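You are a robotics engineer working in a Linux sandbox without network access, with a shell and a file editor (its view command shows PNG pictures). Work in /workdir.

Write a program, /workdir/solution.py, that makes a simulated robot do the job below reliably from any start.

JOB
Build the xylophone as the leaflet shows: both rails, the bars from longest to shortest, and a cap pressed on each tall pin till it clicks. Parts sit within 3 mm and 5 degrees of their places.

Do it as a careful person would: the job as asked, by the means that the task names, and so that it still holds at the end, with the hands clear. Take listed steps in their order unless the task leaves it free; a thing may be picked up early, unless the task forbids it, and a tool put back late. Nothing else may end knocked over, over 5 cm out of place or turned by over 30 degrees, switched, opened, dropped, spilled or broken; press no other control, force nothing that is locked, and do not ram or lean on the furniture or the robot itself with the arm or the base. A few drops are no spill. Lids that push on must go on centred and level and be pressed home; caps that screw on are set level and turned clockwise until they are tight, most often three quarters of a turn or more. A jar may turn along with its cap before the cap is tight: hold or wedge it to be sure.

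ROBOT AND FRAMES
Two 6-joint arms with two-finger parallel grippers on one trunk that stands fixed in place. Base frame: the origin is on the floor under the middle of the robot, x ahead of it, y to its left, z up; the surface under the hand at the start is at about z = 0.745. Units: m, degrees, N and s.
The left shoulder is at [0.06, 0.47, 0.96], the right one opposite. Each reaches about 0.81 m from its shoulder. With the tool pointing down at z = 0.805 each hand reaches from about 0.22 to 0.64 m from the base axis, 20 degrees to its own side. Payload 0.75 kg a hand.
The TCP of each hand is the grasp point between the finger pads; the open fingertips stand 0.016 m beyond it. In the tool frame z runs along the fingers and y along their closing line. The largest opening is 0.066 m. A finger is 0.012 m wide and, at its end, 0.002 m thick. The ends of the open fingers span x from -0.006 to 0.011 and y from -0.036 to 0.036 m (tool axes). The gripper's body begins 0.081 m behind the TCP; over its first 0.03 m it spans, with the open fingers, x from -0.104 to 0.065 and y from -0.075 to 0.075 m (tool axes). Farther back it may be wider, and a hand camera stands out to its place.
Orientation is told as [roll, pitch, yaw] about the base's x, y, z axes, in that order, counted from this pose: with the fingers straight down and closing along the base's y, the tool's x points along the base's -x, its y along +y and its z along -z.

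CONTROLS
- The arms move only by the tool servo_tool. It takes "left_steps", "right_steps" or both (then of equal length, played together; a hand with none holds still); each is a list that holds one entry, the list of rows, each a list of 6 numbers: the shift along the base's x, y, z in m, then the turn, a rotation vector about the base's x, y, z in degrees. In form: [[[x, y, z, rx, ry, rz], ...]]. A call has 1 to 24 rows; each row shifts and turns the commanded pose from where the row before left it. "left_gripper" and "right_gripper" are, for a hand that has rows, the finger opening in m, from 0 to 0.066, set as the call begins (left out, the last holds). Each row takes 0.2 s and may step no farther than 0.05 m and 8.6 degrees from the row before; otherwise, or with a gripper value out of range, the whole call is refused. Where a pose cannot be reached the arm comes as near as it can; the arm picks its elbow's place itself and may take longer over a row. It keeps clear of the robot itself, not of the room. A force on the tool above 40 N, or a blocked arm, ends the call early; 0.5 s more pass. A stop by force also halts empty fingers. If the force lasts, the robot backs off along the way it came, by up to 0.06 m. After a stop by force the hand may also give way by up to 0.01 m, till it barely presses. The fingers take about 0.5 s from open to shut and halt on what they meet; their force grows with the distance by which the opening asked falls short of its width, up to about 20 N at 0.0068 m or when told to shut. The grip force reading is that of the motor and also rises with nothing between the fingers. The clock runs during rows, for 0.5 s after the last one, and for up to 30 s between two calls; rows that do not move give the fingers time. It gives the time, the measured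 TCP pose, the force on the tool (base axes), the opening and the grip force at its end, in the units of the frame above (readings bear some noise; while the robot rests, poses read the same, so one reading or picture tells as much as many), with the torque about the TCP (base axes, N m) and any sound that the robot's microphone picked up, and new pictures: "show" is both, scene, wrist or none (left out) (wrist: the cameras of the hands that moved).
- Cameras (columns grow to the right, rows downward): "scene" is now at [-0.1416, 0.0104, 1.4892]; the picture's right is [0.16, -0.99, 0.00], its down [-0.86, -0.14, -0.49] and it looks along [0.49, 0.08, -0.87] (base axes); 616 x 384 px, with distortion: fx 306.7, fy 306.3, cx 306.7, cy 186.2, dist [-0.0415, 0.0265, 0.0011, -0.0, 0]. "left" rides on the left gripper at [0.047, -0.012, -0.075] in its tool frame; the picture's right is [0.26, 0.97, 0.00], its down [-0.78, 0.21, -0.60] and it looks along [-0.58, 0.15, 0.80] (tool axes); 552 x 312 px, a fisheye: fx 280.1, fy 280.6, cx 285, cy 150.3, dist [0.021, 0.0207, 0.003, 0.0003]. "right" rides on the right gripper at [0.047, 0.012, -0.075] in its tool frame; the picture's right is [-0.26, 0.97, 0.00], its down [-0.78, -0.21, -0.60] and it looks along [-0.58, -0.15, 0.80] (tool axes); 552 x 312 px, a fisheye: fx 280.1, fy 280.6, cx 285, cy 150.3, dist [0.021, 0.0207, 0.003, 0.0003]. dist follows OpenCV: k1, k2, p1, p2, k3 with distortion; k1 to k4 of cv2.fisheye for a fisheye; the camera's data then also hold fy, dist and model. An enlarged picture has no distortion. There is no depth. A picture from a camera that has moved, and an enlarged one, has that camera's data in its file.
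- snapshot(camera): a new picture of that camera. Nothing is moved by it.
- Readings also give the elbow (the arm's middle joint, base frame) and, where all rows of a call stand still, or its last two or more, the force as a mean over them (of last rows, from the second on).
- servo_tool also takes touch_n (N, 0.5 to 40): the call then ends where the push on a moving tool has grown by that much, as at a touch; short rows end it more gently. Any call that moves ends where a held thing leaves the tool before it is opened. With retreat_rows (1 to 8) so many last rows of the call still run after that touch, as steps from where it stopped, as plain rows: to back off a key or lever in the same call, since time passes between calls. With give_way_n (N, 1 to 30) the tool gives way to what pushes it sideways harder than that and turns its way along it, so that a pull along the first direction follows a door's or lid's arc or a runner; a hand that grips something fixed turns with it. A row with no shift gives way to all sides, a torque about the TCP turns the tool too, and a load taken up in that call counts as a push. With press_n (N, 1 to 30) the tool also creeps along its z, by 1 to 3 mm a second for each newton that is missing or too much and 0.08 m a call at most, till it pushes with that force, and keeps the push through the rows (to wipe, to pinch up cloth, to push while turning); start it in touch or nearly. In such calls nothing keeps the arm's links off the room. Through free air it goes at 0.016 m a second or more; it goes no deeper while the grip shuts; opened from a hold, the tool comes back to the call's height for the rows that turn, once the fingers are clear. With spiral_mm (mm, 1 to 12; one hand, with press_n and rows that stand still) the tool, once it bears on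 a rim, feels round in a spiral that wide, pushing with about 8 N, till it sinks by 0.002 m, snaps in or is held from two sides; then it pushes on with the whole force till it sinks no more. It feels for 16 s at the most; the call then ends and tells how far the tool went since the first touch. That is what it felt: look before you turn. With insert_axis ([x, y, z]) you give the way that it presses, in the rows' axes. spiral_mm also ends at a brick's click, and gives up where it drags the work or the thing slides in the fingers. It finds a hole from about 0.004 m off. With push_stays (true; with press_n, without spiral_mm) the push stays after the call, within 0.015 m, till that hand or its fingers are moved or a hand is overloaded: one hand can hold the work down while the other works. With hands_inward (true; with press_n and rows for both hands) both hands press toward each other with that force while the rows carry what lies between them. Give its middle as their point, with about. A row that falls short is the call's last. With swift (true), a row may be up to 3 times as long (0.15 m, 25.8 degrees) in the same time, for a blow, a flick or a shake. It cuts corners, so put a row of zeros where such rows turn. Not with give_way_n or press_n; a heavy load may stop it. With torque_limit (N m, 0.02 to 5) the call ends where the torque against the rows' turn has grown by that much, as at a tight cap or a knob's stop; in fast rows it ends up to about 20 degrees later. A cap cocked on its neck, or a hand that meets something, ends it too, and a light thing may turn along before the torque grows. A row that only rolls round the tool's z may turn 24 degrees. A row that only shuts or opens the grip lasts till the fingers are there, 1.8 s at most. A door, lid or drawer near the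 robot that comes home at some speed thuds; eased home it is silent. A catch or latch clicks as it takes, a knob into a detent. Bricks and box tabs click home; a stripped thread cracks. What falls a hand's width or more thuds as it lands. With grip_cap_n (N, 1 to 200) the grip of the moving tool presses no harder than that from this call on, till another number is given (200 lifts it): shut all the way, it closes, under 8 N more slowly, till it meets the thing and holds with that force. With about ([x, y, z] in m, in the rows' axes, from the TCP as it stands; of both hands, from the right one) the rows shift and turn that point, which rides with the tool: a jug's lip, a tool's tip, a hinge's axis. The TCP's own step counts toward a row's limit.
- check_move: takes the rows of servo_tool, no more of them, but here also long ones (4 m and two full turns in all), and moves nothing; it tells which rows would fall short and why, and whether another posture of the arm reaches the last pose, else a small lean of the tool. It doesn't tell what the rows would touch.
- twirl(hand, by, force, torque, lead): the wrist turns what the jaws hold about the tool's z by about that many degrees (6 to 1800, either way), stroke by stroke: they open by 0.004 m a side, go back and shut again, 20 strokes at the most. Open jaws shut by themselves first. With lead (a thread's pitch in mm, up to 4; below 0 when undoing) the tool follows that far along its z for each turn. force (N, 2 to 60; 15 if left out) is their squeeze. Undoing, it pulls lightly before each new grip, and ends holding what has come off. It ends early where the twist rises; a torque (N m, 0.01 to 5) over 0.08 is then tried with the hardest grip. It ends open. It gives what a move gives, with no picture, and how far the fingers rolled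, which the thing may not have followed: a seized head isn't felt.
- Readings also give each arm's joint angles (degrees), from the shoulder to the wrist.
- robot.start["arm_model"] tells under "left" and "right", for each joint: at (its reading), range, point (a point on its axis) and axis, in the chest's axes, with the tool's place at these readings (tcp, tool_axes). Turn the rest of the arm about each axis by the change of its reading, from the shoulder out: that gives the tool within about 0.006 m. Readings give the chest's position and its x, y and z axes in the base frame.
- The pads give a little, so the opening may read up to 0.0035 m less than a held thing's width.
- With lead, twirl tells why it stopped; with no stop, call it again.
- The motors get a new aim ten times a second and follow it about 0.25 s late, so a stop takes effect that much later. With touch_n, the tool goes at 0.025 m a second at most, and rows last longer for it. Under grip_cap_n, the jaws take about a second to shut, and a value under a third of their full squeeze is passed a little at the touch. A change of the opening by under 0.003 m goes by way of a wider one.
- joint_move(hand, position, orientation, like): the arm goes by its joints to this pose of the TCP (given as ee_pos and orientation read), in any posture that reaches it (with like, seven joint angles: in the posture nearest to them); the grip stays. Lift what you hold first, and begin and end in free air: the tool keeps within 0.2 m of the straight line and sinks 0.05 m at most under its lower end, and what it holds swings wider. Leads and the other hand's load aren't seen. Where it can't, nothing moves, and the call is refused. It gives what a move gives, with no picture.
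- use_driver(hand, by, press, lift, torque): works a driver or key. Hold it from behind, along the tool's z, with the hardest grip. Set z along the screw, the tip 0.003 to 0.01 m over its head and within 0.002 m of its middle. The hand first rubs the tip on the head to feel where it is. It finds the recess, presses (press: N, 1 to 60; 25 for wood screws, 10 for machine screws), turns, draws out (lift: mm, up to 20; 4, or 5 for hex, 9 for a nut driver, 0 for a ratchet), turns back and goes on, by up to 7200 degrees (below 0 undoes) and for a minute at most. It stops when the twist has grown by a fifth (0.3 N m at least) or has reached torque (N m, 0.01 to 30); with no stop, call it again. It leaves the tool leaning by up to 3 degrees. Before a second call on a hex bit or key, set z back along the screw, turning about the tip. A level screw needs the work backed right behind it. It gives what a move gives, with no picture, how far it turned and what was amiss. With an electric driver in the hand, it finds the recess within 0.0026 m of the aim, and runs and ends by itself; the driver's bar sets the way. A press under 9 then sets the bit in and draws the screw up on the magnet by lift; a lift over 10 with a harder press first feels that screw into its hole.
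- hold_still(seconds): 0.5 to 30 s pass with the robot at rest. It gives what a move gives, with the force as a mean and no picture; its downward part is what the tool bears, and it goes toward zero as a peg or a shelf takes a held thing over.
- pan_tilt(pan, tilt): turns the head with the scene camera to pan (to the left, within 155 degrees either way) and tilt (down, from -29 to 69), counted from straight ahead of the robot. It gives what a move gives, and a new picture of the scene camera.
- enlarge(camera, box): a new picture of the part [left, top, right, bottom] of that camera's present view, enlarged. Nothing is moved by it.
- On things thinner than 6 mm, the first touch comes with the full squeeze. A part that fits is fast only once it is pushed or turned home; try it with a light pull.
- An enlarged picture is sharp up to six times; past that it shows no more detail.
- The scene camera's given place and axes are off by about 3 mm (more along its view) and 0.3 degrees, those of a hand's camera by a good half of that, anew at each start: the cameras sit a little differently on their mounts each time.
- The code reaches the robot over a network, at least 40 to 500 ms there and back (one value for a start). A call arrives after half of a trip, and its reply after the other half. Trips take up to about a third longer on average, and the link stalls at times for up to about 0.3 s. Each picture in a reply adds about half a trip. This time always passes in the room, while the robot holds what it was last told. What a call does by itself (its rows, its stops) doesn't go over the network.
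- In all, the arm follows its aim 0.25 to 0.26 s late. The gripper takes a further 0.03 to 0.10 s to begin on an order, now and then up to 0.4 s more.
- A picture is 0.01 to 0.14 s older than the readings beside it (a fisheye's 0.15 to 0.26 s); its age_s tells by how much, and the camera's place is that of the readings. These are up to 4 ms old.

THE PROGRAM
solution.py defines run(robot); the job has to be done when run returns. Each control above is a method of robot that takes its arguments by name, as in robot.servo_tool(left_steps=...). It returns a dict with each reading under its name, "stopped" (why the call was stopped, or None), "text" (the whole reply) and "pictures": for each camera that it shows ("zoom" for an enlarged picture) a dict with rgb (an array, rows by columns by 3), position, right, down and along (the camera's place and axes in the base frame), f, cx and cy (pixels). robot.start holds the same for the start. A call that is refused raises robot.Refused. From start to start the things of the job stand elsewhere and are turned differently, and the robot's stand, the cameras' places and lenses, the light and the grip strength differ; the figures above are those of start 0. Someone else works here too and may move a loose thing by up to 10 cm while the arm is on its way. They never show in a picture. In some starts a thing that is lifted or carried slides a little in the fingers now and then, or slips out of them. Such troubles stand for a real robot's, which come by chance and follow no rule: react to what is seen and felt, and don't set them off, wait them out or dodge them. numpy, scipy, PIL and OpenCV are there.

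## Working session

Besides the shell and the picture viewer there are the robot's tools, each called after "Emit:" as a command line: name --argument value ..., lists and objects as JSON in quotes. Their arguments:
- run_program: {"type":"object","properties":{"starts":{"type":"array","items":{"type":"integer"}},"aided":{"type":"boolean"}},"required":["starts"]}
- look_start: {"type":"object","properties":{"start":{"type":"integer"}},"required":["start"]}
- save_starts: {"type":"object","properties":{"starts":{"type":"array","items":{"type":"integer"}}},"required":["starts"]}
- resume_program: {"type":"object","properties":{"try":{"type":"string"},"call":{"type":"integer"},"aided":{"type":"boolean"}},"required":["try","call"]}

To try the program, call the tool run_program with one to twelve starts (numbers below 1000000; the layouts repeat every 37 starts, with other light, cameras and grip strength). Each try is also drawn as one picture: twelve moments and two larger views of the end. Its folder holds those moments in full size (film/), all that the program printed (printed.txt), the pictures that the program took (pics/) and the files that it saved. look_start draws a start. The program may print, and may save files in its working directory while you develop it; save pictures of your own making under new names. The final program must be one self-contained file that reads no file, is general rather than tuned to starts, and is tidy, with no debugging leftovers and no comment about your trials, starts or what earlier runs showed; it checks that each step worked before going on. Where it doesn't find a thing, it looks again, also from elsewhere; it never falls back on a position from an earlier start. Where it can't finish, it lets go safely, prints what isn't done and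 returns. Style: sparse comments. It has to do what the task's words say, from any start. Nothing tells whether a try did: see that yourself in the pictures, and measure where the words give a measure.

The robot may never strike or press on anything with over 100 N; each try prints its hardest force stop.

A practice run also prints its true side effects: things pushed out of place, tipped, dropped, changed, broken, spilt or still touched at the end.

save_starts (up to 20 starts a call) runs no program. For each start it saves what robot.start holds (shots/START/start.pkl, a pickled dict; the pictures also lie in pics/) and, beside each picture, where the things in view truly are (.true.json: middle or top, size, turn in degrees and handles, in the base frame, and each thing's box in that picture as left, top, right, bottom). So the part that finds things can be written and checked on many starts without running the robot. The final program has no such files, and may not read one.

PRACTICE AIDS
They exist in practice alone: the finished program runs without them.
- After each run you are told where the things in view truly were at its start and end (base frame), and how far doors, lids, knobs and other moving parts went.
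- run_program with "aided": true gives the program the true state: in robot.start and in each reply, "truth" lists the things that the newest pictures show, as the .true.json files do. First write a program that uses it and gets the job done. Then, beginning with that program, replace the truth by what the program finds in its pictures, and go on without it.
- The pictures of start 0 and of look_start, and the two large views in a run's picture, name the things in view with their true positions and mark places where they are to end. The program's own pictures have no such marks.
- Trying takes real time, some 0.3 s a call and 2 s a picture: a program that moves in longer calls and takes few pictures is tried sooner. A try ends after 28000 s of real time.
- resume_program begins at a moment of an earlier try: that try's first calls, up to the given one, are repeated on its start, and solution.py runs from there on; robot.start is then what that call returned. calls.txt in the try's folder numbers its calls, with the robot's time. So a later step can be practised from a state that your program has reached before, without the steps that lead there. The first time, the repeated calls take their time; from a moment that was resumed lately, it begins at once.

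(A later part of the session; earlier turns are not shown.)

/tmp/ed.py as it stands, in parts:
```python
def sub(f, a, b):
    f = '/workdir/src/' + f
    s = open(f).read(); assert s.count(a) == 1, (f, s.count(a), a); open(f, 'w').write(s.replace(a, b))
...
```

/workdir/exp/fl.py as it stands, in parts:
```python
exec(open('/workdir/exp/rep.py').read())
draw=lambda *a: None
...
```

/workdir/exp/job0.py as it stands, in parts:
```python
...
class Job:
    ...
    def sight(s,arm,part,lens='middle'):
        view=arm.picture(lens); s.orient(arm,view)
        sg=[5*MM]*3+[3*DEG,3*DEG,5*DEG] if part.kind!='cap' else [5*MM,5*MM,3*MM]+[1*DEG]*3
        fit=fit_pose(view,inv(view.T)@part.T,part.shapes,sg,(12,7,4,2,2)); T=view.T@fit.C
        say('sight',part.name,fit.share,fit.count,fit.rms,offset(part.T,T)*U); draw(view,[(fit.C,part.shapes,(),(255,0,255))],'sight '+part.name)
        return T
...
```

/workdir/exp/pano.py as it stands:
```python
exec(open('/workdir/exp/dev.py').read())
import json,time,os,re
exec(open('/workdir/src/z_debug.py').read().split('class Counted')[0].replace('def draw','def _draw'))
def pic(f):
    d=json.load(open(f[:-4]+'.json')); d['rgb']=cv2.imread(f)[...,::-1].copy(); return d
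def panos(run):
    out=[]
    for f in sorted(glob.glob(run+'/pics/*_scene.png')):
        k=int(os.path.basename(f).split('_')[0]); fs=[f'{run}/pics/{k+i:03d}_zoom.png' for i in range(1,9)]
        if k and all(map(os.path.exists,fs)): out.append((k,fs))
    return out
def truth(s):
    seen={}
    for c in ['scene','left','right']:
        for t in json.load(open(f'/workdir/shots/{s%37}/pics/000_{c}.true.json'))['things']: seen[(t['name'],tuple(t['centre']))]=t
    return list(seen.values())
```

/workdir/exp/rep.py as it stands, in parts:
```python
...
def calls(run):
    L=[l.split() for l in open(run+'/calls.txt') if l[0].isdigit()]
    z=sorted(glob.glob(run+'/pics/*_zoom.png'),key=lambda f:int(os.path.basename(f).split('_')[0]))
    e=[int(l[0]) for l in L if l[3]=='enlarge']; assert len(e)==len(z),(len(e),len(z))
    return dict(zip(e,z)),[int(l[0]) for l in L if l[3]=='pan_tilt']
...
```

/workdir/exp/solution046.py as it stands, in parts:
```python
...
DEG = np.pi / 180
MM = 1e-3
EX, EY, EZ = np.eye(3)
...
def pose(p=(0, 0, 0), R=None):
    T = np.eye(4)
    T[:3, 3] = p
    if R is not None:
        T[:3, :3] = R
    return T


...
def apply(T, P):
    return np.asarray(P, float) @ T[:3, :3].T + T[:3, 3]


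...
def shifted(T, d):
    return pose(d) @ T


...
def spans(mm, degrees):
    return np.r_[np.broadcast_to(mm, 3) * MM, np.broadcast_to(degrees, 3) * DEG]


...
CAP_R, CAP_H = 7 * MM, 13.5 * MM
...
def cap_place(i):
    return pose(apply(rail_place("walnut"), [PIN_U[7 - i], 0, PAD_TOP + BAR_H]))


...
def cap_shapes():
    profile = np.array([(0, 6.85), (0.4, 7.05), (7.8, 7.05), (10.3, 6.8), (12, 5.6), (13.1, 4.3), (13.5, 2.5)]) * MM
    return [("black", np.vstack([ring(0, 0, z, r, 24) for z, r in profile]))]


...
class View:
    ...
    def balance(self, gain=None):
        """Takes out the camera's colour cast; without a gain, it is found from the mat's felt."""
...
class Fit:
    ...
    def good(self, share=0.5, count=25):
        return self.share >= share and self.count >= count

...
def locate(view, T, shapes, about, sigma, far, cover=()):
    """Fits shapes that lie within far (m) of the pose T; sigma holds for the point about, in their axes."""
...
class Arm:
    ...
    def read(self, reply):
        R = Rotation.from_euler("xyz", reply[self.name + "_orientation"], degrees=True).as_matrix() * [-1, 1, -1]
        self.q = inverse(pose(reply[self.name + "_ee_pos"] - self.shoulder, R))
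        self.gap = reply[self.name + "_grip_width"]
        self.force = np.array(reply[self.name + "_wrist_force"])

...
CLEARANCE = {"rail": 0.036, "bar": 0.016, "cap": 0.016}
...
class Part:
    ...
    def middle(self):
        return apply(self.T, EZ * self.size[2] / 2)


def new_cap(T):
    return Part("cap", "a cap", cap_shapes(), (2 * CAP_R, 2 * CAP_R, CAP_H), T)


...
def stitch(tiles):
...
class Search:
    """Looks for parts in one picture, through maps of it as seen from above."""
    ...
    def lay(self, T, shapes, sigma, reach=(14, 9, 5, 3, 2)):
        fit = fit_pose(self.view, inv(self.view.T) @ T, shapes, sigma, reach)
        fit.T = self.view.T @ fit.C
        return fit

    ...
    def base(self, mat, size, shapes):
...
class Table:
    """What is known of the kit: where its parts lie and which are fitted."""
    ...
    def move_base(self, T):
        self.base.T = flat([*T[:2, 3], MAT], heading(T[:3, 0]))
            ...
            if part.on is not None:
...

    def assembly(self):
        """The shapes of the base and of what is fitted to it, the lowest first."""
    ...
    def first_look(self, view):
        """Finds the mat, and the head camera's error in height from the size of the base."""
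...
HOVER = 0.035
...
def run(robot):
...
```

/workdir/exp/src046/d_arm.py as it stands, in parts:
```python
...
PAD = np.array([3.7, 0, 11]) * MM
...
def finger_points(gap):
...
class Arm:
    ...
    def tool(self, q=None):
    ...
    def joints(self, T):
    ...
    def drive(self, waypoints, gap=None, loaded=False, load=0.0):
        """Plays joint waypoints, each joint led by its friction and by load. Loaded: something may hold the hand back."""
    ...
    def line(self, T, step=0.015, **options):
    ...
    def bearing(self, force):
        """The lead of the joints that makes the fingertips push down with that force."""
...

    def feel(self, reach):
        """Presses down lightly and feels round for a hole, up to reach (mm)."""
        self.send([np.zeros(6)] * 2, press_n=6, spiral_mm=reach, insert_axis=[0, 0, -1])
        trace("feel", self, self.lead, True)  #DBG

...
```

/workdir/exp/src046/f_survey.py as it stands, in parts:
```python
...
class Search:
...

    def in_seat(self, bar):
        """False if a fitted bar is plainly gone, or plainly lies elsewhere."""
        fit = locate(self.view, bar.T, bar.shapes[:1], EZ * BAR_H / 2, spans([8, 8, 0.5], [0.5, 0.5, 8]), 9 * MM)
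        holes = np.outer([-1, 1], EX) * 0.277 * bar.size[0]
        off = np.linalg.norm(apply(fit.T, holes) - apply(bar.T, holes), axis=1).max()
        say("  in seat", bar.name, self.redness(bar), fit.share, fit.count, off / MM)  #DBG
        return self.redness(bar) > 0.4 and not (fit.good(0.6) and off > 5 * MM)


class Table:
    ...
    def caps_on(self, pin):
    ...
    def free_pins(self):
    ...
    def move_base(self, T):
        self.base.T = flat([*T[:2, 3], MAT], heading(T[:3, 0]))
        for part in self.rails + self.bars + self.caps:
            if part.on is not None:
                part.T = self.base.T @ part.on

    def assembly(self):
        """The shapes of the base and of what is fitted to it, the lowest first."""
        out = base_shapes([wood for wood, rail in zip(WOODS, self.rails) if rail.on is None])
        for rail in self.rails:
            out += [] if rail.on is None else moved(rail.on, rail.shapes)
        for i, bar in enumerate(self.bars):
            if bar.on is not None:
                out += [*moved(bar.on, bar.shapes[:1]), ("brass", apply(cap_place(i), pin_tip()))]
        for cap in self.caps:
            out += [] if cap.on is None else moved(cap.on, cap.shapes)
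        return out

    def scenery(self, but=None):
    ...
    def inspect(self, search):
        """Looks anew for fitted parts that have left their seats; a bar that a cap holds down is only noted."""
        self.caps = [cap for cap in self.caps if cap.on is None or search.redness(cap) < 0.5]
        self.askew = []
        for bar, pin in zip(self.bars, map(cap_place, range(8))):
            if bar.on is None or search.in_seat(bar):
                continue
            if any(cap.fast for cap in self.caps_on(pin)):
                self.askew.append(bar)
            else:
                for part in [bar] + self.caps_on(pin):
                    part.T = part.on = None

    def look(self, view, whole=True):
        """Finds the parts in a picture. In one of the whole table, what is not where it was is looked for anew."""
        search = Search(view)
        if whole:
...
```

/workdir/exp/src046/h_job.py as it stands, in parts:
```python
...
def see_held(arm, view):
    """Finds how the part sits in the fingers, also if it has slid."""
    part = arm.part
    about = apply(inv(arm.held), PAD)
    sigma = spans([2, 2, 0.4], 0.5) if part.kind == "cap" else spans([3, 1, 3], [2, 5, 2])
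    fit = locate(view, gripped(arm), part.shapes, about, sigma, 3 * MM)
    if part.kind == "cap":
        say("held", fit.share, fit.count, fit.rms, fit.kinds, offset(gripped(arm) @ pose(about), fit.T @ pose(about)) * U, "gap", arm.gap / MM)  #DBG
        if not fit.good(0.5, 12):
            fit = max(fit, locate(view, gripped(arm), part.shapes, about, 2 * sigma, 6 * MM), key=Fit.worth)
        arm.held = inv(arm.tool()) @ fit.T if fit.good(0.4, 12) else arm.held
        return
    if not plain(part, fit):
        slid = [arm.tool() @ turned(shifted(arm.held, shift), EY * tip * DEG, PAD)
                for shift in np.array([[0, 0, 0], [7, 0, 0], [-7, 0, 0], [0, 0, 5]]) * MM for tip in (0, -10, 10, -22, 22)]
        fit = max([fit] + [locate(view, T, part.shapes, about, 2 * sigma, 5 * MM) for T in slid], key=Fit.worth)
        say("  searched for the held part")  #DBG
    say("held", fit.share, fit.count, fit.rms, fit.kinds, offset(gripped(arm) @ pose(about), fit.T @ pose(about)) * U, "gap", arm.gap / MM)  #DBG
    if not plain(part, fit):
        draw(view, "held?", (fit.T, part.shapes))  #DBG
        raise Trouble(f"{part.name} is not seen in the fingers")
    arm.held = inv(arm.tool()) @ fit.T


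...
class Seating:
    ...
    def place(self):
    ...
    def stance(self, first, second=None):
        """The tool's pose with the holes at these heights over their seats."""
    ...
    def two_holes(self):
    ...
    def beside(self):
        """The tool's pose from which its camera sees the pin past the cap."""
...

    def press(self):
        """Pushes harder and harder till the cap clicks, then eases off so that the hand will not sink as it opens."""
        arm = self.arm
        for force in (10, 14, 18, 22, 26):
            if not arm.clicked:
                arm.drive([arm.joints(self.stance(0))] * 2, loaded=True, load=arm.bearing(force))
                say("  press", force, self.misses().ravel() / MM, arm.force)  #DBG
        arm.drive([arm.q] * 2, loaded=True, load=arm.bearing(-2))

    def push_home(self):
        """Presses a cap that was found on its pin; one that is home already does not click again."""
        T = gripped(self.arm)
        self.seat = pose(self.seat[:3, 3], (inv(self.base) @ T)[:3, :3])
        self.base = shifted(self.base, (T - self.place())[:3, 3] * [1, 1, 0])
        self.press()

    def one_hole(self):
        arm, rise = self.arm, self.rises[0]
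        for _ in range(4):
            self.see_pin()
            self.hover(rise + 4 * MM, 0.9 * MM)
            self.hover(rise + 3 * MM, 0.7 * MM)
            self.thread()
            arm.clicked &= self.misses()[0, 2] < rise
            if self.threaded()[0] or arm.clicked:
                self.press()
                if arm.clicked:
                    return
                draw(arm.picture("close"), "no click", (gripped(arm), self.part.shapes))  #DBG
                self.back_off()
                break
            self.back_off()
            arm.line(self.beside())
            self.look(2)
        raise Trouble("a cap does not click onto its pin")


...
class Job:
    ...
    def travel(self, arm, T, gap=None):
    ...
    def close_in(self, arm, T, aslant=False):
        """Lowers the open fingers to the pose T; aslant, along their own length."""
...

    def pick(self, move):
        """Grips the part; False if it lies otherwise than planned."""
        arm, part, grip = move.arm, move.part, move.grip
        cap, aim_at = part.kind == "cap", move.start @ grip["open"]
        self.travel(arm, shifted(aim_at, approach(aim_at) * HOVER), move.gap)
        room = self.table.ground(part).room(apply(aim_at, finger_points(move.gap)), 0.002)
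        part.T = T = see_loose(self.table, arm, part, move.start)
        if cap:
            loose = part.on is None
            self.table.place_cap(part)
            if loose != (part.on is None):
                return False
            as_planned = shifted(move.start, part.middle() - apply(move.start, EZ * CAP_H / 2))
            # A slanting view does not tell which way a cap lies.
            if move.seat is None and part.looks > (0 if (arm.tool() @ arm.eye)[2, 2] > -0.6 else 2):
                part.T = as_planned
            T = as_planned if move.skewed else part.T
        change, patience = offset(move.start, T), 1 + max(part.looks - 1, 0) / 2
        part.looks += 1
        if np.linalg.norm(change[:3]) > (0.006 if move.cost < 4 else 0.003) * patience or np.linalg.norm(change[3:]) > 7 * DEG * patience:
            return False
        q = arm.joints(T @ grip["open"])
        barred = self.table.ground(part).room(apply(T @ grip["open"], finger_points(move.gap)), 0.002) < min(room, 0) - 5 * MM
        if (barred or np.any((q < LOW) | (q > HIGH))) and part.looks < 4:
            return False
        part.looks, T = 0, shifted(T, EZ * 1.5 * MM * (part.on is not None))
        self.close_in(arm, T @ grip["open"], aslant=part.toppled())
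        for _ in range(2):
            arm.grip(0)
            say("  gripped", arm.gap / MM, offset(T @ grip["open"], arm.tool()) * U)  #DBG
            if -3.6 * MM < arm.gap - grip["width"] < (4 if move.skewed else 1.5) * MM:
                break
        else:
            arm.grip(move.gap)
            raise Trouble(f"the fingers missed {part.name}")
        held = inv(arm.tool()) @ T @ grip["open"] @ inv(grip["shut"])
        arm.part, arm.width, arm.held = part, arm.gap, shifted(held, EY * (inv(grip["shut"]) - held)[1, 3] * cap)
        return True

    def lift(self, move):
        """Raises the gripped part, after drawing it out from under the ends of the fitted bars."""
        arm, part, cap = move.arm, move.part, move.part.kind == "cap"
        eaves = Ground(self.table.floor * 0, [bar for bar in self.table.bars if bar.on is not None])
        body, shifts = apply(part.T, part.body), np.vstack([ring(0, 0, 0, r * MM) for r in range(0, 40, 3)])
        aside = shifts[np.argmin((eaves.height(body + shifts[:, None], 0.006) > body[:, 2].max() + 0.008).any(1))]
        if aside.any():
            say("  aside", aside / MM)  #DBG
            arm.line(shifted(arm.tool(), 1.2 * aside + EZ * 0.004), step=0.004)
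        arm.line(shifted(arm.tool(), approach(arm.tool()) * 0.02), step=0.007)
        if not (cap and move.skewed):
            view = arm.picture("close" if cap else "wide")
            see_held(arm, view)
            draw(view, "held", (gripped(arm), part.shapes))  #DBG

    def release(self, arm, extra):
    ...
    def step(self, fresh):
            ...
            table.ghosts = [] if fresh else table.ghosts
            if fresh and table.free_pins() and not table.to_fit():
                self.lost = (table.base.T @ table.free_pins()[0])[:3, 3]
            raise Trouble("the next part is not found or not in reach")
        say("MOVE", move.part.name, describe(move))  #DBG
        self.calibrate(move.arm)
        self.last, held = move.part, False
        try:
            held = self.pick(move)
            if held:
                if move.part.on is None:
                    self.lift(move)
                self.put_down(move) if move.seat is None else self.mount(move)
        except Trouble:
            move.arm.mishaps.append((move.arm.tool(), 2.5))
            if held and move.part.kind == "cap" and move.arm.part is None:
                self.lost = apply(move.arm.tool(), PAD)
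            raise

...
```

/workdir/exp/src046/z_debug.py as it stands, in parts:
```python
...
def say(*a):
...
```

View /tmp/m.png

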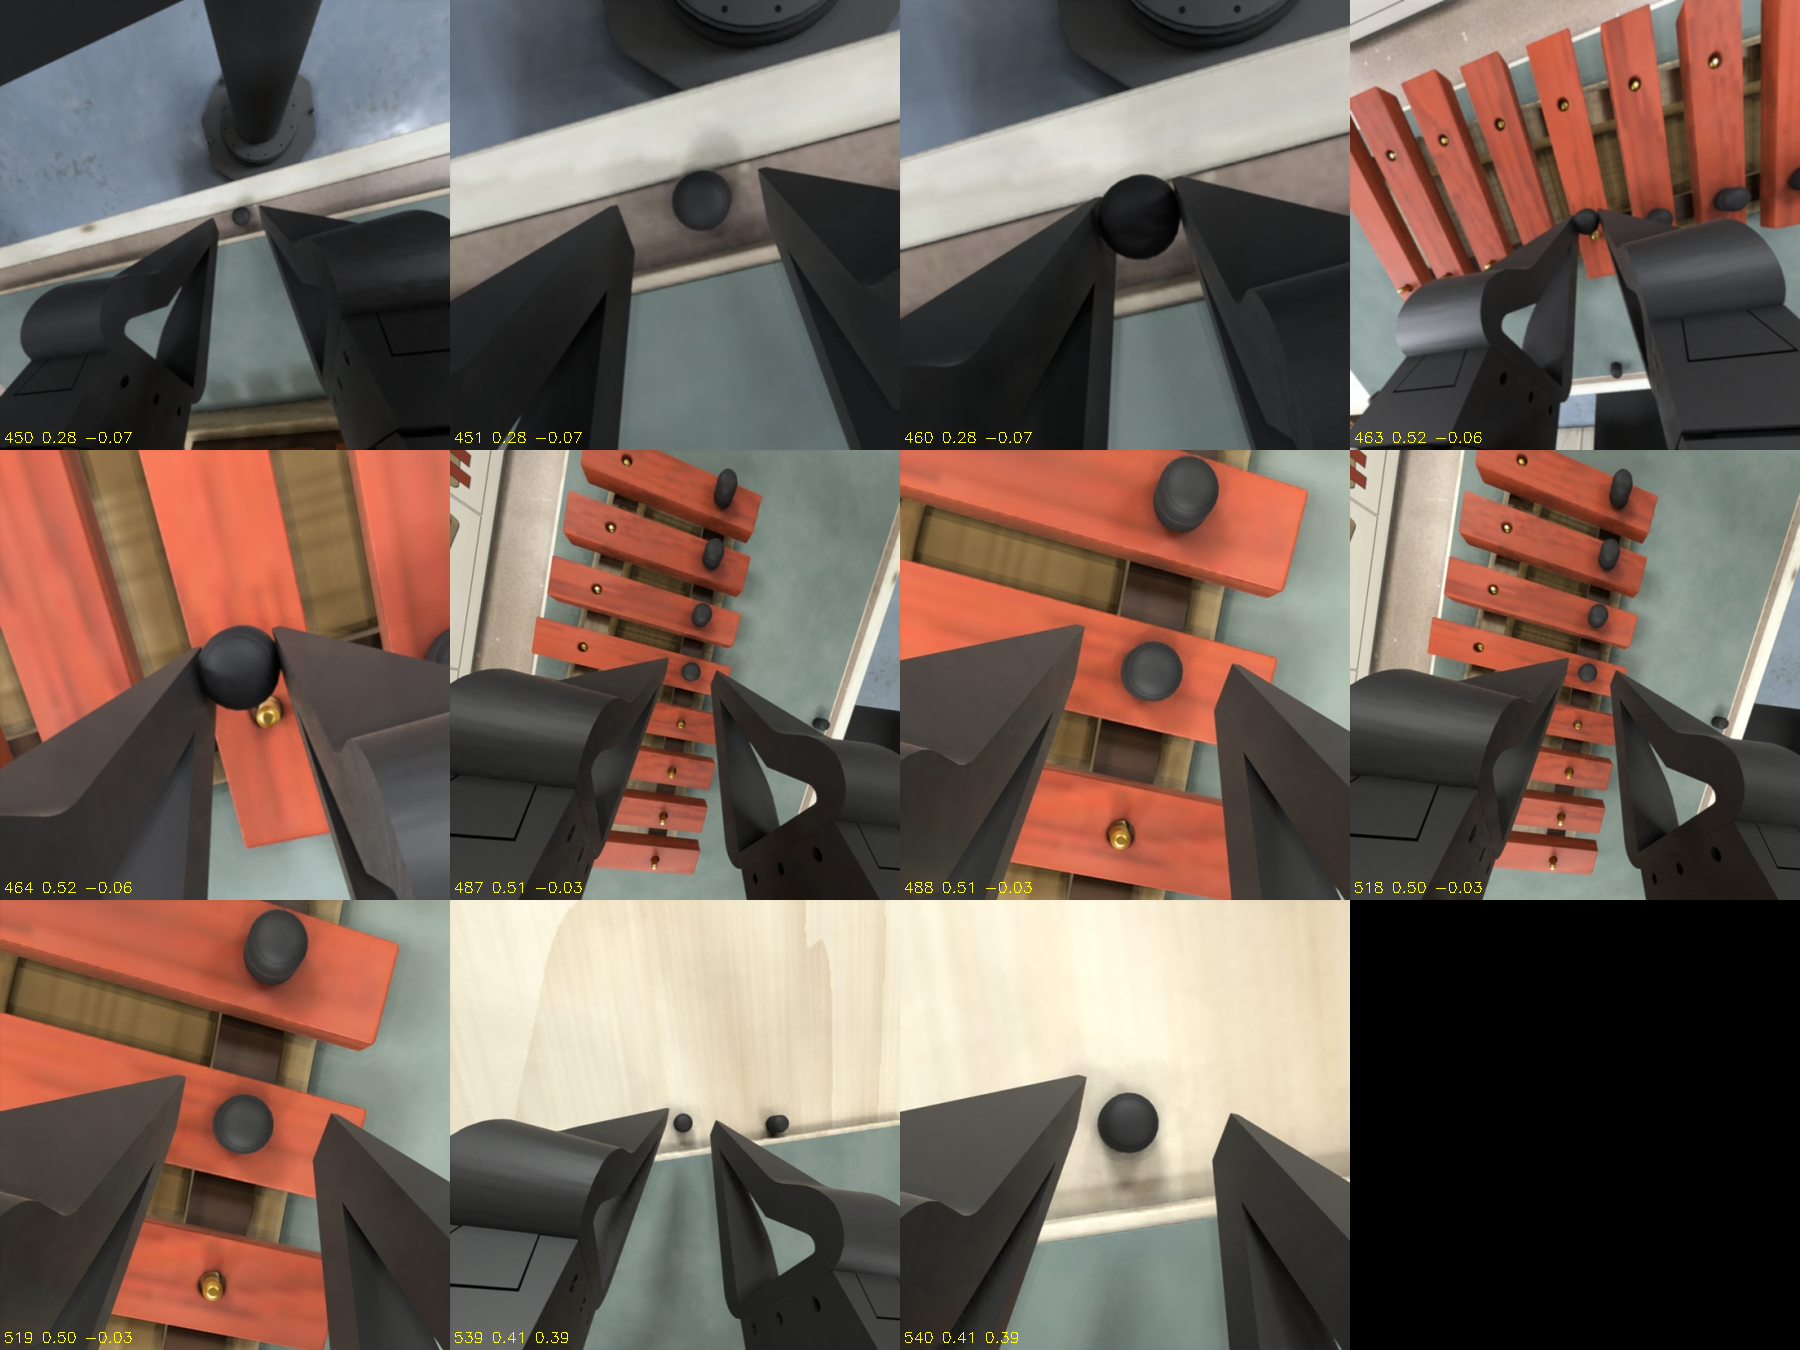

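```bash
cd /workdir && for f in $(grep -l "pop" runs/037*/log.txt runs/038*/log.txt runs/04*/log.txt); do echo "== $f"; grep -A48 "!!  pop" $f | grep -E '!!|press|gripped|at grip|MOVE|TROUBLE' | cut -c1-110 | head -14; done
cat > /tmp/hc.py <<'EOF'
exec(open('/workdir/exp/rep.py').read())
from multiprocessing import Pool
def one(run):
    P,pans=calls(run); tb=Table()
    v=stitch([pic(P[pans[0]+i]) for i in range(1,9)]); tb.gain=v.balance(); tb.first_look(v)
    v.T=shifted(v.told,tb.head_error); s=Search(v); tb.move_base(s.base(tb.mat,tb.mat_size,tb.assembly()).T)
    for p in tb.rails+tb.bars: p.on=tb.seats[p]
    tb.caps=[new_cap(pose()) for _ in range(8)]
    for i,c in enumerate(tb.caps): c.on=cap_place(i)
    v=stitch([pic(P[pans[-1]+i]) for i in range(1,9)]); v.balance(tb.gain); v.T=shifted(v.told,tb.head_error); s=Search(v)
    fit=s.lay(tb.base.T, tb.assembly(), [0.005, 0.005, MM, 0.1 * DEG, 0.1 * DEG, DEG])
    if not fit.good(.6,60): fit=s.base(tb.mat,tb.mat_size,tb.assembly())
    tb.move_base(fit.T)
    pickle.dump((tb,v),open('/tmp/end_%s.pkl'%os.path.basename(run),'wb'))
    fits=[locate(v,c.T,c.shapes,EZ*CAP_H/2,spans([0.01,2,3],0.1),3*MM) for c in tb.caps]
    return run[-12:],np.array([(f.T-c.T)[2,3]/MM for f,c in zip(fits,tb.caps)]),np.array([f.share for f in fits])
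with Pool(os.cpu_count()) as p:
    for r in p.imap(one,sorted(glob.glob('/workdir/runs/046*'))): print(*r)
EOF
nproc; time python3 /tmp/hc.py
```

```text
== runs/037_start119/log.txt
   !!  pop []
MOVE a cap left from 0.317,0.293,0.756 t0 to seat u-2 z10 l30 c0 gap26 call420 t760
  at grip 0.85 [-0.4 -0.6 -0.4 0.2 -0.0 -0.1]
  gripped 12.80 [0.2 -1.3 -0.7 0.2 -0.2 -0.1]
   !!  snap []
  press 10 [-0.1 -0.0 0.2] [5.2 -5.0 12.4]
MOVE a cap left from 0.481,0.250,0.756 t0 to seat u-2 z10 l30 c0 gap26 call445 t807
  at grip 0.61 [0.5 0.2 0.3 0.1 0.1 0.3]
  gripped 12.60 [2.3 -0.4 -1.2 0.1 0.1 0.0]
   !!  pop []
   !!  snap []
MOVE a cap right from 0.502,-0.070,0.806 t0 to seat u-2 z10 l30 c0 gap26 call597 t1068
  at grip 0.38 [-0.1 -0.4 -0.1 0.0 -0.1 -0.2]
  gripped 12.70 [-0.3 -0.1 0.2 -0.0 -0.0 -0.3]
== runs/037_start154/log.txt
   !!  pop []
MOVE a cap left from 0.331,0.371,0.756 t0 to seat u-2 z10 l30 c8 gap26 call557 t910
  at grip 0.60 [0.4 -0.2 0.4 -0.0 -0.0 -0.1]
  gripped 13.10 [0.0 0.1 0.1 -0.1 0.1 -0.3]
   !!  snap []
MOVE a cap left from 0.491,0.117,0.806 t0 to seat u-2 z10 l30 c8 gap26 call585 t968
   !!  pop, thud []
TROUBLE the base is not where it was
   !!  pop []
   !! left hand): the force on the tool passed its limit at 40 N (th None []
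   !! left hand): the force on the tool passed its limit at 40 N (th pop []
TROUBLE a cap does not get down to the mat
   !! (left hand): the force on the tool passed its limit at 40 N (t None []
TROUBLE a cap does not get down to the mat
== runs/038_start154/log.txt
   !!  pop []
MOVE a cap left from 0.487,0.152,0.806 t0 to seat u-2 z10 l30 c0 gap26 call481 t831
  at grip 1.41 [1.4 -0.8 -0.1 -0.1 0.0 0.2]
  gripped 13.10 [1.7 -0.4 0.6 -0.2 0.1 0.3]
   !!  snap []
  press 10 [-0.3 0.4 0.1] [5.3 -4.9 12.2]
MOVE a cap left from 0.331,0.371,0.756 t0 to seat u-2 z10 l30 c0 gap26 call496 t860
  at grip 1.78 [-0.4 -1.7 0.3 0.1 -0.0 0.2]
  gripped 13.10 [0.1 -1.8 0.1 -0.0 -0.0 0.3]
  press 10 [0.2 -0.3 2.0] [1.2 -2.2 8.6]
   !!  snap []
  press 14 [1.1 -0.4 1.1] [-0.8 3.4 12.3]
== runs/038_start185/log.txt
   !!  pop []
   !!  snap []
MOVE a cap left from 0.487,0.089,0.806 t0 to seat u-2 z10 l30 c0 gap26 call549 t1040
  at grip 0.46 [0.4 0.4 -0.3 0.1 -0.1 -0.2]
  gripped 12.70 [-0.0 0.2 0.2 0.2 -0.2 -0.2]
  press 10 [0.1 -0.1 1.3] [4.8 -3.8 15.6]
  press 14 [0.2 -0.1 1.4] [-4.3 5.8 17.5]
  press 18 [0.1 -0.2 0.9] [7.5 -6.1 21.5]
  press 22 [-0.2 -0.1 0.8] [-3.7 5.2 21.6]
  press 26 [-1.3 -0.1 -1.8] [5.0 -2.9 24.4]
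MOVE a cap left from 0.318,0.143,0.756 t0 to seat u-2 z10 l30 c0 gap26 call565 t1081
  at grip 0.49 [-0.1 0.1 -0.6 -0.2 0.1 -0.2]
  gripped 12.80 [0.0 0.1 -0.9 -0.4 -0.2 -0.2]
== runs/038_start204/log.txt
   !!  pop []
MOVE a cap right from 0.494,-0.155,0.806 t0 to seat u-2 z10 l30 c0 gap26 call430 t848
  at grip 2.45 [1.3 1.8 0.9 -0.0 0.1 0.2]
  gripped 13.20 [1.7 1.1 -0.8 0.1 0.6 0.2]
  press 10 [-0.5 0.1 0.0] [5.2 2.0 11.3]
   !!  snap []
  press 14 [-0.1 0.4 -0.8] [8.6 5.8 13.0]
MOVE a cap right from 0.574,-0.383,0.756 t0 to seat u-2 z10 l30 c0 gap26 call446 t887
  at grip 0.59 [-0.6 -0.2 -0.1 0.1 -0.0 0.2]
  gripped 12.80 [0.3 0.0 0.1 0.3 0.1 0.3]
   !!  snap []
  press 10 [0.4 -0.1 1.0] [-1.8 -2.6 14.3]
== runs/043_start408/log.txt
   !!  pop []
   !!  snap []
MOVE a cap left from 0.507,0.275,0.806 t0 to seat u-2 z10 l30 c0 gap26 call571 t929
  at grip 0.74 [-0.0 0.7 -0.4 -0.2 0.0 -0.3]
  gripped 13.20 [-0.1 0.5 -0.3 -0.1 0.1 -0.3]
  press 10 [0.2 0.3 1.5] [-1.6 1.1 13.4]
  press 14 [0.1 0.2 1.6] [3.4 -1.0 20.2]
  press 18 [-0.2 0.4 1.4] [5.9 -2.3 17.7]
  press 22 [-1.6 0.5 -1.1] [4.1 -3.0 19.9]
  press 26 [-2.6 1.0 -1.1] [10.3 -6.0 11.6]
MOVE a cap left from 0.370,0.528,0.756 t0 to seat u-2 z10 l30 c0 gap26 call587 t958
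  at grip 0.62 [-0.7 0.4 0.7 0.1 -0.0 0.2]
  gripped 12.70 [0.1 1.2 0.8 0.1 0.1 0.3]
== runs/043_start417/log.txt
   !!  pop []
MOVE a cap left from 0.475,0.084,0.806 t0 to seat u-2 z10 l30 c0 gap26 call920 t1576
  at grip 0.64 [0.5 -0.2 -1.1 0.2 -0.1 0.0]
  gripped 12.70 [0.5 -0.4 -1.0 0.1 -0.1 -0.1]
   !!  snap []
  press 10 [0.0 0.5 -0.1] [-3.7 1.2 14.3]
MOVE a cap right from 0.301,-0.266,0.756 t0 to seat u-2 z10 l30 c0 gap26 call931 t1600
  at grip 0.50 [0.4 -0.1 0.3 0.2 0.1 0.3]
  gripped 13.00 [0.4 0.5 -0.5 -0.0 -0.0 0.3]
  press 10 [-0.5 -0.7 0.3] [-1.4 0.0 9.6]
2
046_start445 [-0.07  0.1   0.33  0.62  0.88  1.12  1.36  1.58] [1. 1. 1. 1. 1. 1. 1. 1.]
046_start449 [0.05 0.14 0.25 0.34 0.43 0.58 0.61 0.71] [1. 1. 1. 1. 1. 1. 1. 1.]
046_start453 [0.94 0.9  0.88 0.81 0.73 0.63 0.6  0.61] [1. 1. 1. 1. 1. 1. 1. 1.]
046_start458 [1.12 1.11 1.1  1.09 1.19 1.16 1.26 1.31] [1. 1. 1. 1. 1. 1. 1. 1.]
046_start462 [2.06 1.76 1.57 1.39 1.12 0.9  0.67 0.48] [1. 1. 1. 1. 1. 1. 1. 1.]
046_start467 [0.75 0.82 0.98 1.09 1.17 1.32 1.52 1.27] [1. 1. 1. 1. 1. 1. 1. 1.]
046_start471 [0.83 0.91 0.98 1.09 1.25 1.34 1.45 1.56] [1. 1. 1. 1. 1. 1. 1. 1.]
046_start472 [-0.57 -0.47 -0.2  -0.09  0.1   0.22  0.42  0.64] [1. 1. 1. 1. 1. 1. 1. 1.]
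046_start474 [0.02 0.11 0.3  0.35 0.46 0.59 0.8  0.83] [1. 1. 1. 1. 1. 1. 1. 1.]
046_start476 [0.36 0.36 0.43 0.53 0.56 0.61 0.67 0.7 ] [1. 1. 1. 1. 1. 1. 1. 1.]
046_start478 [-0.3  -0.19 -0.03  0.19  1.3   0.5   0.75  0.85] [1. 1. 1. 1. 1. 1. 1. 1.]
046_start479 [1.47 1.59 1.74 1.79 1.92 2.14 2.22 2.32] [1. 1. 1. 1. 1. 1. 1. 1.]
real	0m8.501s
user	0m11.934s
sys	0m0.973s
```

```bash
cd /workdir && sed -n 1,248p src/c_vision.py | grep -v '^$' | sed -n 60,215p
```

```text
    if kind == "green":
        return ramp(-rg, 0.07, 0.14) * ramp(rg2 - rg, 0.04, 0.3)
    if kind == "hole":
        return ramp(lum2 - lum, 0.1, 0.8) * ramp(rg2, -0.02, 0.02)
    if kind == "black":
        return ramp(lum2 - lum, 0.1, 0.9) * ramp(np.abs(rg), 0.14, 0.08)
    if kind == "brass":
        return ramp(warm, 0.14, 0.25) * ramp(np.maximum(warm - warm2, rg2 - rg), 0.03, 0.35) * ramp(rg, 0.26, 0.2)
    if kind == "felt":
        return ramp(warm2 - warm, 0.02, 0.08) * ramp(lum2 - lum, 0.05, 0.3) * ramp(np.abs(rg + 0.025), 0.06, 0.04) * ramp(rg2, 0.14, 0.1)
    if kind == "dowel":
        return ramp(rg - rg2, 0.008, 0.06) * ramp(warm2, 0.02, 0.06)
    if kind == "walnut":
        return ramp(rg, 0.03, 0.07) * ramp(rg, 0.26, 0.2) * np.maximum(ramp(lum2 - lum, 0.1, 0.9), ramp(rg - rg2, 0.04, 0.16))
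    # Overexposed wood looks paler than it is.
    warm = warm * (1 + 0.6 * ramp(a[..., 1], 225, 245))
    return ramp(warm, 0.04, 0.08) * ramp(warm - warm2, 0.03, 0.16) * ramp(rg, 0.16, 0.12)
def outline(view, C, shapes, cover=(), step=5.0):
    """Points on the visible outlines of shapes posed at C in the camera: (kind, points, normals, width)."""
    out = []
    blocked = view.hidden.copy()
    for V in cover:
        view.paint(blocked, V)
    layer = np.zeros_like(blocked)
    seen = []
    for k, (kind, V) in enumerate(shapes):
        P = apply(C, V)
        front = P[:, 2] > 0.012
        if front.sum() < 3 or (kind == "hole" and unit(np.cross(P[4] - P[0], P[8] - P[4])) @ unit(P[0]) > -0.3):
            continue
        uv = view.pixels(P[front])
        if (uv.max(0) < 0).any() or (uv.min(0) > [view.w, view.h]).any():
            continue
        seen.append((k, kind, V[front], P[front], uv))
        view.paint(layer, P, k + 1)
    for k, kind, V, P, uv in (entry for entry in seen if entry[1]):
        i = cv2.convexHull(uv.astype(np.float32), returnPoints=False)[:, 0]
        j = np.roll(i, -1)
        d = uv[j] - uv[i]
        length = np.linalg.norm(d, axis=1) + 1e-9
        run = np.r_[0, np.cumsum(length)]
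        width = 4 * cv2.contourArea(uv[i].astype(np.float32)) / run[-1]
        s = np.arange(0.5, min(run[-1], 4e4), min(step, run[-1] / 12) * (2 if width > 60 and run[-1] > 500 else 1))
        e = np.clip(np.searchsorted(run, s) - 1, 0, len(i) - 1)
        t = (s - run[e]) / length[e]
        za, zb = P[i[e], 2], P[j[e], 2]
        t = (t * za / (t * za + (1 - t) * zb))[:, None]
        X = V[i[e]] * (1 - t) + V[j[e]] * t
        at = view.pixels(apply(C, X))
        n = d[e, ::-1] * [1, -1] / length[e, None]
        n *= np.sign(((at - uv[i].mean(0)) * n).sum(1))[:, None]
        ok = view.inside(at, 3)
        for side in (-1.5, 1.5):
            x, y = np.clip(np.round(at + side * n), 0, [view.w - 1, view.h - 1]).astype(int).T
            ok &= (blocked[y, x] == 0) & ((layer[y, x] <= k + 1) | (side > 0)) & ((view.backdrop[y, x] == 0) | (kind != "red"))
        if ok.any():
            out.append((kind, X[ok], n[ok], width))
    return out
def find_edges(view, C, lines, reach):
    """Looks along each normal for the edge; gives points, normals, pixels, weights and kinds."""
    found = []
    for kind in {line[0] for line in lines}:
        X, n = (np.vstack([line[k] for line in lines if line[0] == kind]) for k in (1, 2))
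        at = view.pixels(apply(C, X))
        r = int(np.ceil(reach))
        s = np.arange(-r - 3, r + 4)
        colours = view.sample(view.img, at[:, None] + s[:, None] * n[:, None])
        score = edge_score(kind, colours[:, 1:-5], colours[:, 5:-1])
        jump = np.linalg.norm(colours[:, 2:-4] - colours[:, 4:-2], axis=2)
        score = score * (0.6 + 0.4 * jump / (jump.max(1, keepdims=True) + 1e-6))
        best = (score * (1 - 0.4 * (s[3:-3] / (r + 1)) ** 2)).argmax(1)
        rows = np.arange(len(X))
        near = colours[rows[:, None], best[:, None] + np.arange(7)]
        span = near[:, 0] - near[:, -1]
        part = ((near - near[:, -1:]) * span[:, None]).sum(2) / ((span ** 2).sum(1, keepdims=True) + 1e-6)
        fine = np.clip(np.clip(part, 0, 1).sum(1) - 3.5, -1.5, 1.5)
        uv = at + (s[3:-3][best] + fine)[:, None] * n
        x, y = np.clip(np.round(uv), 0, [view.w - 1, view.h - 1]).astype(int).T
        weight = ramp(score[rows, best], 0.08, 0.4) * (view.hidden[y, x] == 0) * view.inside(uv, 2)
        found.append((X, n, uv, weight, np.full(len(X), kind)))
    return [np.concatenate(column) for column in zip(*found)]
class Fit:
    def __init__(self, C, info, share, count, rms):
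        self.C, self.info, self.share, self.count, self.rms = C, info, share, count, rms
        self.T, self.doubt, self.kinds = None, 0.0, {}
    def good(self, share=0.5, count=25):
        return self.share >= share and self.count >= count
    def worth(self):
        return self.share * (1 - 0.25 * min(self.rms, 1.3) ** 2) - self.doubt
def fit_pose(view, C, shapes, sigma, reach=(10, 5, 3, 2), cover=(), prior=None):
    """Pose in the camera that lays the shapes' outlines on the picture's edges, held to a prior by sigma."""
    prior = C if prior is None else prior
    hold = np.diag(1 / np.asarray(sigma, float) ** 2)
    result = Fit(C, np.zeros((6, 6)), 0.0, 0, 9.0)
    for r in reach:
        lines = outline(view, C, shapes, cover)
        if not lines:
            return result
        X, n, uv, weight, kinds = find_edges(view, C, lines, r)
        for scale in (max(0.5 * r, 0.8), max(0.3 * r, 0.7), max(0.2 * r, 0.6), max(0.2 * r, 0.6)):
            P = apply(C, X)
            miss = ((view.pixels(P) - uv) * n).sum(1)
            g = np.c_[n, -(n * P[:, :2]).sum(1) / P[:, 2]] * (view.f / P[:, 2:]) @ C[:3, :3]
            J = np.c_[g, np.cross(X, g)]
            w = weight / (1 + (miss / scale) ** 2) ** 2 / 4.0
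            info = J.T @ (J * w[:, None])
            C = nudge(C, -np.linalg.solve(info + hold, J.T @ (w * miss) + hold @ offset(prior, C)))
        hit = (np.abs(miss) < 1.3) & (weight > 0.2)
        result = Fit(C, info, hit.mean(), int(hit.sum()), float(np.sqrt(np.mean(miss[hit] ** 2))) if hit.any() else 9.0)
        result.kinds = {kind: hit[kinds == kind].mean() for kind in set(kinds)}
    return result
def locate(view, T, shapes, about, sigma, far, cover=()):
    """Fits shapes that lie within far (m) of the pose T; sigma holds for the point about, in their axes."""
    C = inv(view.T) @ T @ pose(about)
    first = np.clip(far * view.f / np.linalg.norm(C[:3, 3]), 4, 36)
    reach = np.geomspace(first, 2, int(2 * np.log(first)) + 1)
    fit = fit_pose(view, C, moved(pose(-np.asarray(about)), shapes), sigma, reach, cover)
    fit.T = view.T @ fit.C @ pose(-np.asarray(about))
    return fit
def colour_masks(img):
    rg, warm, _ = tints(img)
    return {"red": ramp(rg, 0.17, 0.23), "green": ramp(-rg, 0.09, 0.15),
            "wood": ramp(warm, 0.05, 0.09) * ramp(rg, 0.17, 0.13)}
def aim(view, C, shapes, angle, spins=(0,), cover=()):
    """Coarse search: the turn of the camera, up to angle, that best lays the shapes on like colours."""
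    k = 3
    size = (view.w // k, view.h // k)
    blocked = view.hidden.copy()
    for V in cover:
        view.paint(blocked, V)
    free = cv2.resize((blocked == 0).astype(np.float32), size, interpolation=cv2.INTER_AREA)
    masks = colour_masks(cv2.resize(view.img, size, interpolation=cv2.INTER_AREA))
    pad = int(np.tan(angle) * view.f / k) + 1
    best = (-np.inf, C)
    for spin in spins:
        D = pose(R=rot(EZ * spin)) @ C
        total = 0
        for kind, gain in (("red", 1.0), ("green", 2.0), ("wood", 0.25)):
            drawn = np.zeros((view.h, view.w), np.uint8)
            for other, V in shapes:
                view.paint(drawn, apply(D, V), int(other == kind or (kind == "wood" and other in ("maple", "walnut", "dowel"))))
            if drawn.any():
                drawn = cv2.resize(drawn.astype(np.float32), size, interpolation=cv2.INTER_AREA)
                drawn = drawn - 0.8 * cv2.blur(drawn, (15, 15))
                seen = np.pad(((masks[kind] - 0.3) * free).astype(np.float32), pad)
                total = total + gain * cv2.matchTemplate(seen, drawn, cv2.TM_CCORR)
        if np.ndim(total):
            y, x = np.unravel_index(total.argmax(), total.shape)
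            if total[y, x] > best[0]:
                middle = np.array([view.w, view.h]) / 2
                a, b = (unit(np.r_[(m - view.c) / view.f, 1]) for m in (middle, middle + k * (np.array([x, y]) - pad)))
                best = (total[y, x], pose(R=rot(np.cross(a, b))) @ D)
    return best[1]
```

```bash
cd /workdir && cat > /tmp/e.py <<'EOF'
exec(open('/workdir/exp/ed.py').read())
sub('f_survey.py','''    def in_seat(self, bar):''','''    def proud(self, places):
        """Which caps of a full row stand higher than the others."""
        z = np.array([locate(self.view, T, cap_shapes(), EZ * CAP_H / 2, spans([0.01, 2, 3], 0.1), 3 * MM).T[2, 3] for T in places])
        z -= np.median(np.diff(z)) * np.arange(len(z))
        say("  cap heights", (z - np.median(z)) / MM)  #DBG
        return np.flatnonzero(z - np.median(z) > 0.55 * MM)

    def in_seat(self, bar):''')
sub('f_survey.py','''                for part in [bar] + self.caps_on(pin):
                    part.T = part.on = None
''','''                for part in [bar] + self.caps_on(pin):
                    part.T = part.on = None
        if not self.free_pins():
            for i in search.proud([self.base.T @ cap_place(i) for i in range(8)]):
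                self.caps_on(cap_place(i))[0].fast = False
''')
sub('d_arm.py','''    def feel(self, reach):''','''    def press(self, T):
        """Pushes down at T harder and harder till it clicks, then eases off so that the hand will not sink as it opens."""
        for force in (10, 14, 18, 22, 26):
            if not self.clicked:
                self.drive([self.joints(T)] * 2, loaded=True, load=self.bearing(force))
                say("  press", force, (apply(self.tool(), PAD) - apply(T, PAD)) / MM, self.force)  #DBG
        self.drive([self.q] * 2, loaded=True, load=self.bearing(-2))

    def feel(self, reach):''')
s=open('/workdir/src/h_job.py').read()
a=s.index('    def press(self):'); b=s.index('    def one_hole(self):')
open('/workdir/src/h_job.py','w').write(s[:a]+s[b:])
sub('h_job.py','''                self.press()
''','''                arm.press(self.stance(0))
''')
sub('h_job.py','''    def pick(self, move):
        """Grips the part; False if it lies otherwise than planned."""''','''    def sight(self, move):
        """The part's pose as seen from over it; None if it lies otherwise than planned."""''')
sub('h_job.py','''            if loose != (part.on is None):
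                return False''','''            if loose != (part.on is None):
                return None''')
sub('h_job.py','''> 7 * DEG * patience:
            return False''','''> 7 * DEG * patience:
            return None''')
sub('h_job.py','''and part.looks < 4:
            return False
        part.looks, T = 0, shifted(T, EZ * 1.5 * MM * (part.on is not None))
''','''and part.looks < 4:
            return None
        part.looks = 0
        return T

    def pick(self, move, T):
        arm, part, grip, cap = move.arm, move.part, move.grip, move.part.kind == "cap"
''')
sub('h_job.py','''held)[1, 3] * cap)
        return True
''','''held)[1, 3] * cap)

    def push_home(self, move, T):
        """Presses with the fingertips on a cap that stands on its pin; the last look tells whether it is home."""
        arm, cap, G = move.arm, move.part, T @ move.grip["open"]
        edge = min(apply(G, finger_points(0) * [1, 0, 1]), key=lambda p: p[2])
        G = shifted(G, cap.middle() + EZ * CAP_H / 2 - edge)
        arm.grip(0.003)
        self.close_in(arm, shifted(G, EZ * 3 * MM))
        arm.clicked = False
        arm.line(G, step=0.002, loaded=True)
        arm.press(G)
        cap.fast = True
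        arm.line(shifted(arm.tool(), EZ * HOVER), step=0.007)
        if not arm.clicked:
            arm.mishaps.append((G, 2.5))
''')
sub('h_job.py','''        if part.on is not None:
            seating.push_home()
        elif part.kind == "cap":
            self.travel(arm, shifted(seating.beside(), EZ * 0.006))
            seating.look(4)
            seating.one_hole()
        else:
            self.travel(arm, seating.stance(seating.rises[0] + CLEARANCE[part.kind]))
            seating.look(4)
            seating.two_holes()
        if part.kind == "cap":
            self.release(arm, 0.005)
            part.T, part.on, part.fast = seating.place(), seating.seat, True
        else:
''','''        if part.kind == "cap":
            self.travel(arm, shifted(seating.beside(), EZ * 0.006))
            seating.look(4)
            seating.one_hole()
            self.release(arm, 0.005)
            part.T, part.on, part.fast = seating.place(), seating.seat, True
        else:
            self.travel(arm, seating.stance(seating.rises[0] + CLEARANCE[part.kind]))
            seating.look(4)
            seating.two_holes()
''')
sub('h_job.py','''            held = self.pick(move)
            if held:
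                if move.part.on is None:
                    self.lift(move)
''','''            T = self.sight(move)
            if T is not None and move.part.on is not None:
                self.push_home(move, T)
            elif T is not None:
                self.pick(move, T)
                held = True
                self.lift(move)
''')
EOF
python3 /tmp/e.py; cat src/z_debug.py; grep -n "self.pick\|\.press(" src/*.py
```

```text
import pickle, time, os, traceback, copy
U = np.r_[[1000] * 3, [1 / DEG] * 3]
LOGF = None; NPIC = [0]; CALLS = [0, 0.0]; RESUME = None; STOP = None; DRAW = True
def fmt(x):
    if isinstance(x, np.ndarray): return '[' + ' '.join('%.1f' % v for v in x.ravel()) + ']'
    if isinstance(x, dict): return ' '.join('%s:%.2f' % (str(k)[:3], v) for k, v in sorted(x.items()))
    return '%.2f' % x if isinstance(x, float) else str(x)
def say(*a):
    if LOGF: LOGF.write(' '.join(map(fmt, a)) + '\n'); LOGF.flush()
def draw(view, tag, *items):
    if not DRAW or not LOGF: return
    im = view.rgb.copy(); view = copy.copy(view); view.backdrop = view.backdrop * 0
    for it, col in zip(items, [(255, 0, 255), (0, 255, 255), (255, 255, 0)]):
        C = inv(view.T) @ it[0]
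        for kind, X, n, w in outline(view, C, it[1], it[2] if len(it) > 2 else (), step=4):
            u = np.round(view.pixels(apply(C, X))).astype(int); im[u[:, 1], u[:, 0]] = col
    NPIC[0] += 1; cv2.putText(im, '%d %s' % (NPIC[0], tag), (3, im.shape[0] - 6), 0, 0.6, (255, 255, 0), 2)
    cv2.imwrite('d%03d.jpg' % NPIC[0], im[..., ::-1], [1, 90]); say('  pic', NPIC[0], tag)
def keep(tag, view, *more):
    more = [dict(eye=m.eye, gap=m.gap, tool=m.tool(), held=m.held) if isinstance(m, Arm) else m for m in more]
    if LOGF: pickle.dump(dict(rgb=view.rgb, f=view.f, c=view.c, T=view.T, hidden=np.packbits(view.hidden > 0), more=more), open('%s%03d.pkl' % (tag, NPIC[0] + 1), 'wb'))
def trace(tag, arm, lag, loaded):
    if LOGF: open('lead.txt', 'a').write(' '.join([tag, arm.name, str(CALLS[0]), str(int(loaded))] + ['%.2f' % v for v in np.r_[lag / DEG, arm.q / DEG, arm.force]]) + '\n')
def describe(m):
    G = m.grip['shut']; sk = rotvec(m.grip['open'][:3, :3] @ G[:3, :3].T) / DEG; lean = np.degrees(np.arctan2(G[0, 2], -G[2, 2])); u = apply(G, PAD)
    return '%s from %.3f,%.3f,%.3f t%.0f %s u%.0f z%.0f l%.0f c%.0f gap%.0f call%d t%.0f' % (m.arm.name, *m.start[:3, 3], m.part.tilt() / DEG, 'to seat' if m.seat is not None else 'to %.2f,%.2f,%.0f' % (*m.end[:2, 3], heading(m.end[:, 0]) / DEG), u[0] * 1000, u[2] * 1000, lean, m.cost, m.gap * 1000, *CALLS) + (' skew%.0f,%.0f' % (sk[2], sk[0]) if abs(sk).max() > 1 else '')
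class Counted:
    def __init__(s, robot): s.r = robot; s.start = robot.start; s.Refused = robot.Refused
    def __getattr__(s, name):
        f = getattr(s.r, name)
        def call(*a, **k):
            CALLS[0] += 1; reply = f(*a, **k); CALLS[1] = reply.get('clock', CALLS[1]); return reply
        return call
class Saver(pickle.Pickler):
    def persistent_id(s, o):
        if isinstance(o, Counted): return 'robot'
        if isinstance(o, type) and o.__name__ in ('Job', 'Arm', 'Table', 'Part', 'Move'): return o.__name__
def checkpoint(job, move=None):
    import gzip
    if globals().pop('SKIP', False): return
    job.pending = move
    if LOGF:
        with gzip.open('state%04d.gz' % CALLS[0], 'wb', 1) as f: Saver(f).dump(job)
    job.pending = None
    if move is None and STOP and STOP(job): job.park(); raise SystemExit('stop')
def load(path, robot):
    import gzip
    class Loader(pickle.Unpickler):
        def persistent_load(s, k): return robot if k == 'robot' else globals()[k]
    return Loader(gzip.open(path)).load()
def dropper(chance, seed=0):
    real, done, rng = Job.drive_to, set(), []
    def drive_to(self, arm, T, gap=None):
        if not rng: rng.append(np.random.default_rng(seed + int(abs(self.robot.start['left_ee_pos'][0] * 1e4 + int(np.asarray(self.robot.start['pictures']['scene']['rgb']).sum())))))
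        part = arm.part
        if part and not arm.refusals:
            key = part.name + str(len(self.table.free_pins()))
            if key not in done and (done.add(key) or rng[0].random() < chance[part.kind]):
                way = route(arm, T, self.table.ground(part)); k = rng[0].integers(1, len(way) + 1)
                arm.drive(way[:k]); say('DROP', part.name, k, len(way), gripped(arm)[:3, 3] * 1000); arm.part = part.T = None
                arm.drive([arm.q] * 3, gap=min(arm.width + 0.012, 0.06)); raise Trouble('test drop')
        return real(self, arm, T, gap)
    Job.drive_to = drive_to
def capdrop(which):
    real, done = Seating.one_hole, set()
    def one_hole(self):
        n = len(self.table.free_pins()); arm = self.arm
        if n in which and n not in done:
            done.add(n); rng = np.random.default_rng(int(abs(arm.q.sum()) * 1e6))
            arm.line(shifted(self.stance(self.rises[0] + 8 * MM), np.r_[rng.uniform(-5, 22), rng.uniform(-20, 20), 0] * MM))
            say('DROP', n, gripped(arm)[:3, 3] * 1000); arm.part = self.part.T = None
            arm.drive([arm.q] * 3, gap=0.022); raise Trouble('test drop')
        return real(self)
    Seating.one_hole = one_hole
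real_run = run
def run(robot):
    global LOGF
    LOGF = open('log.txt', 'w'); robot = Counted(robot); t0 = time.time()
    try:
        if RESUME:
            CALLS[0] = int(RESUME[-7:-3]); job = load(RESUME, robot)
            if not hasattr(job, "fallen"): job.fallen, job.uncovered = None, []
            if getattr(job, 'pending', None):
                first, move = job.step, job.pending
                def once(fresh): del job.step; job.mount(move)
                job.step = once; job.pending = None
                globals()['SKIP'] = True
            job.build()
        else: real_run(robot)
    except SystemExit as e: say('EXIT', e); print('exit', e)
    except Exception: say(traceback.format_exc()); print(traceback.format_exc()[-600:])
    say('END calls', CALLS[0], 'clock', CALLS[1], 'real', time.time() - t0, 'cpu', time.process_time()); LOGF.close()
src/g_plan.py:95:        self.here = self.picks(part.T, self.grips, Ground(self.others.z, [part]))
src/g_plan.py:213:            after = R[2, 2] > 0.9 and self.to_seat(seats, self.picks(move.settled, square, self.others))
src/h_job.py:364:                arm.press(self.stance(0))
src/h_job.py:529:        arm.press(G)
src/h_job.py:729:                self.pick(move, T)
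```

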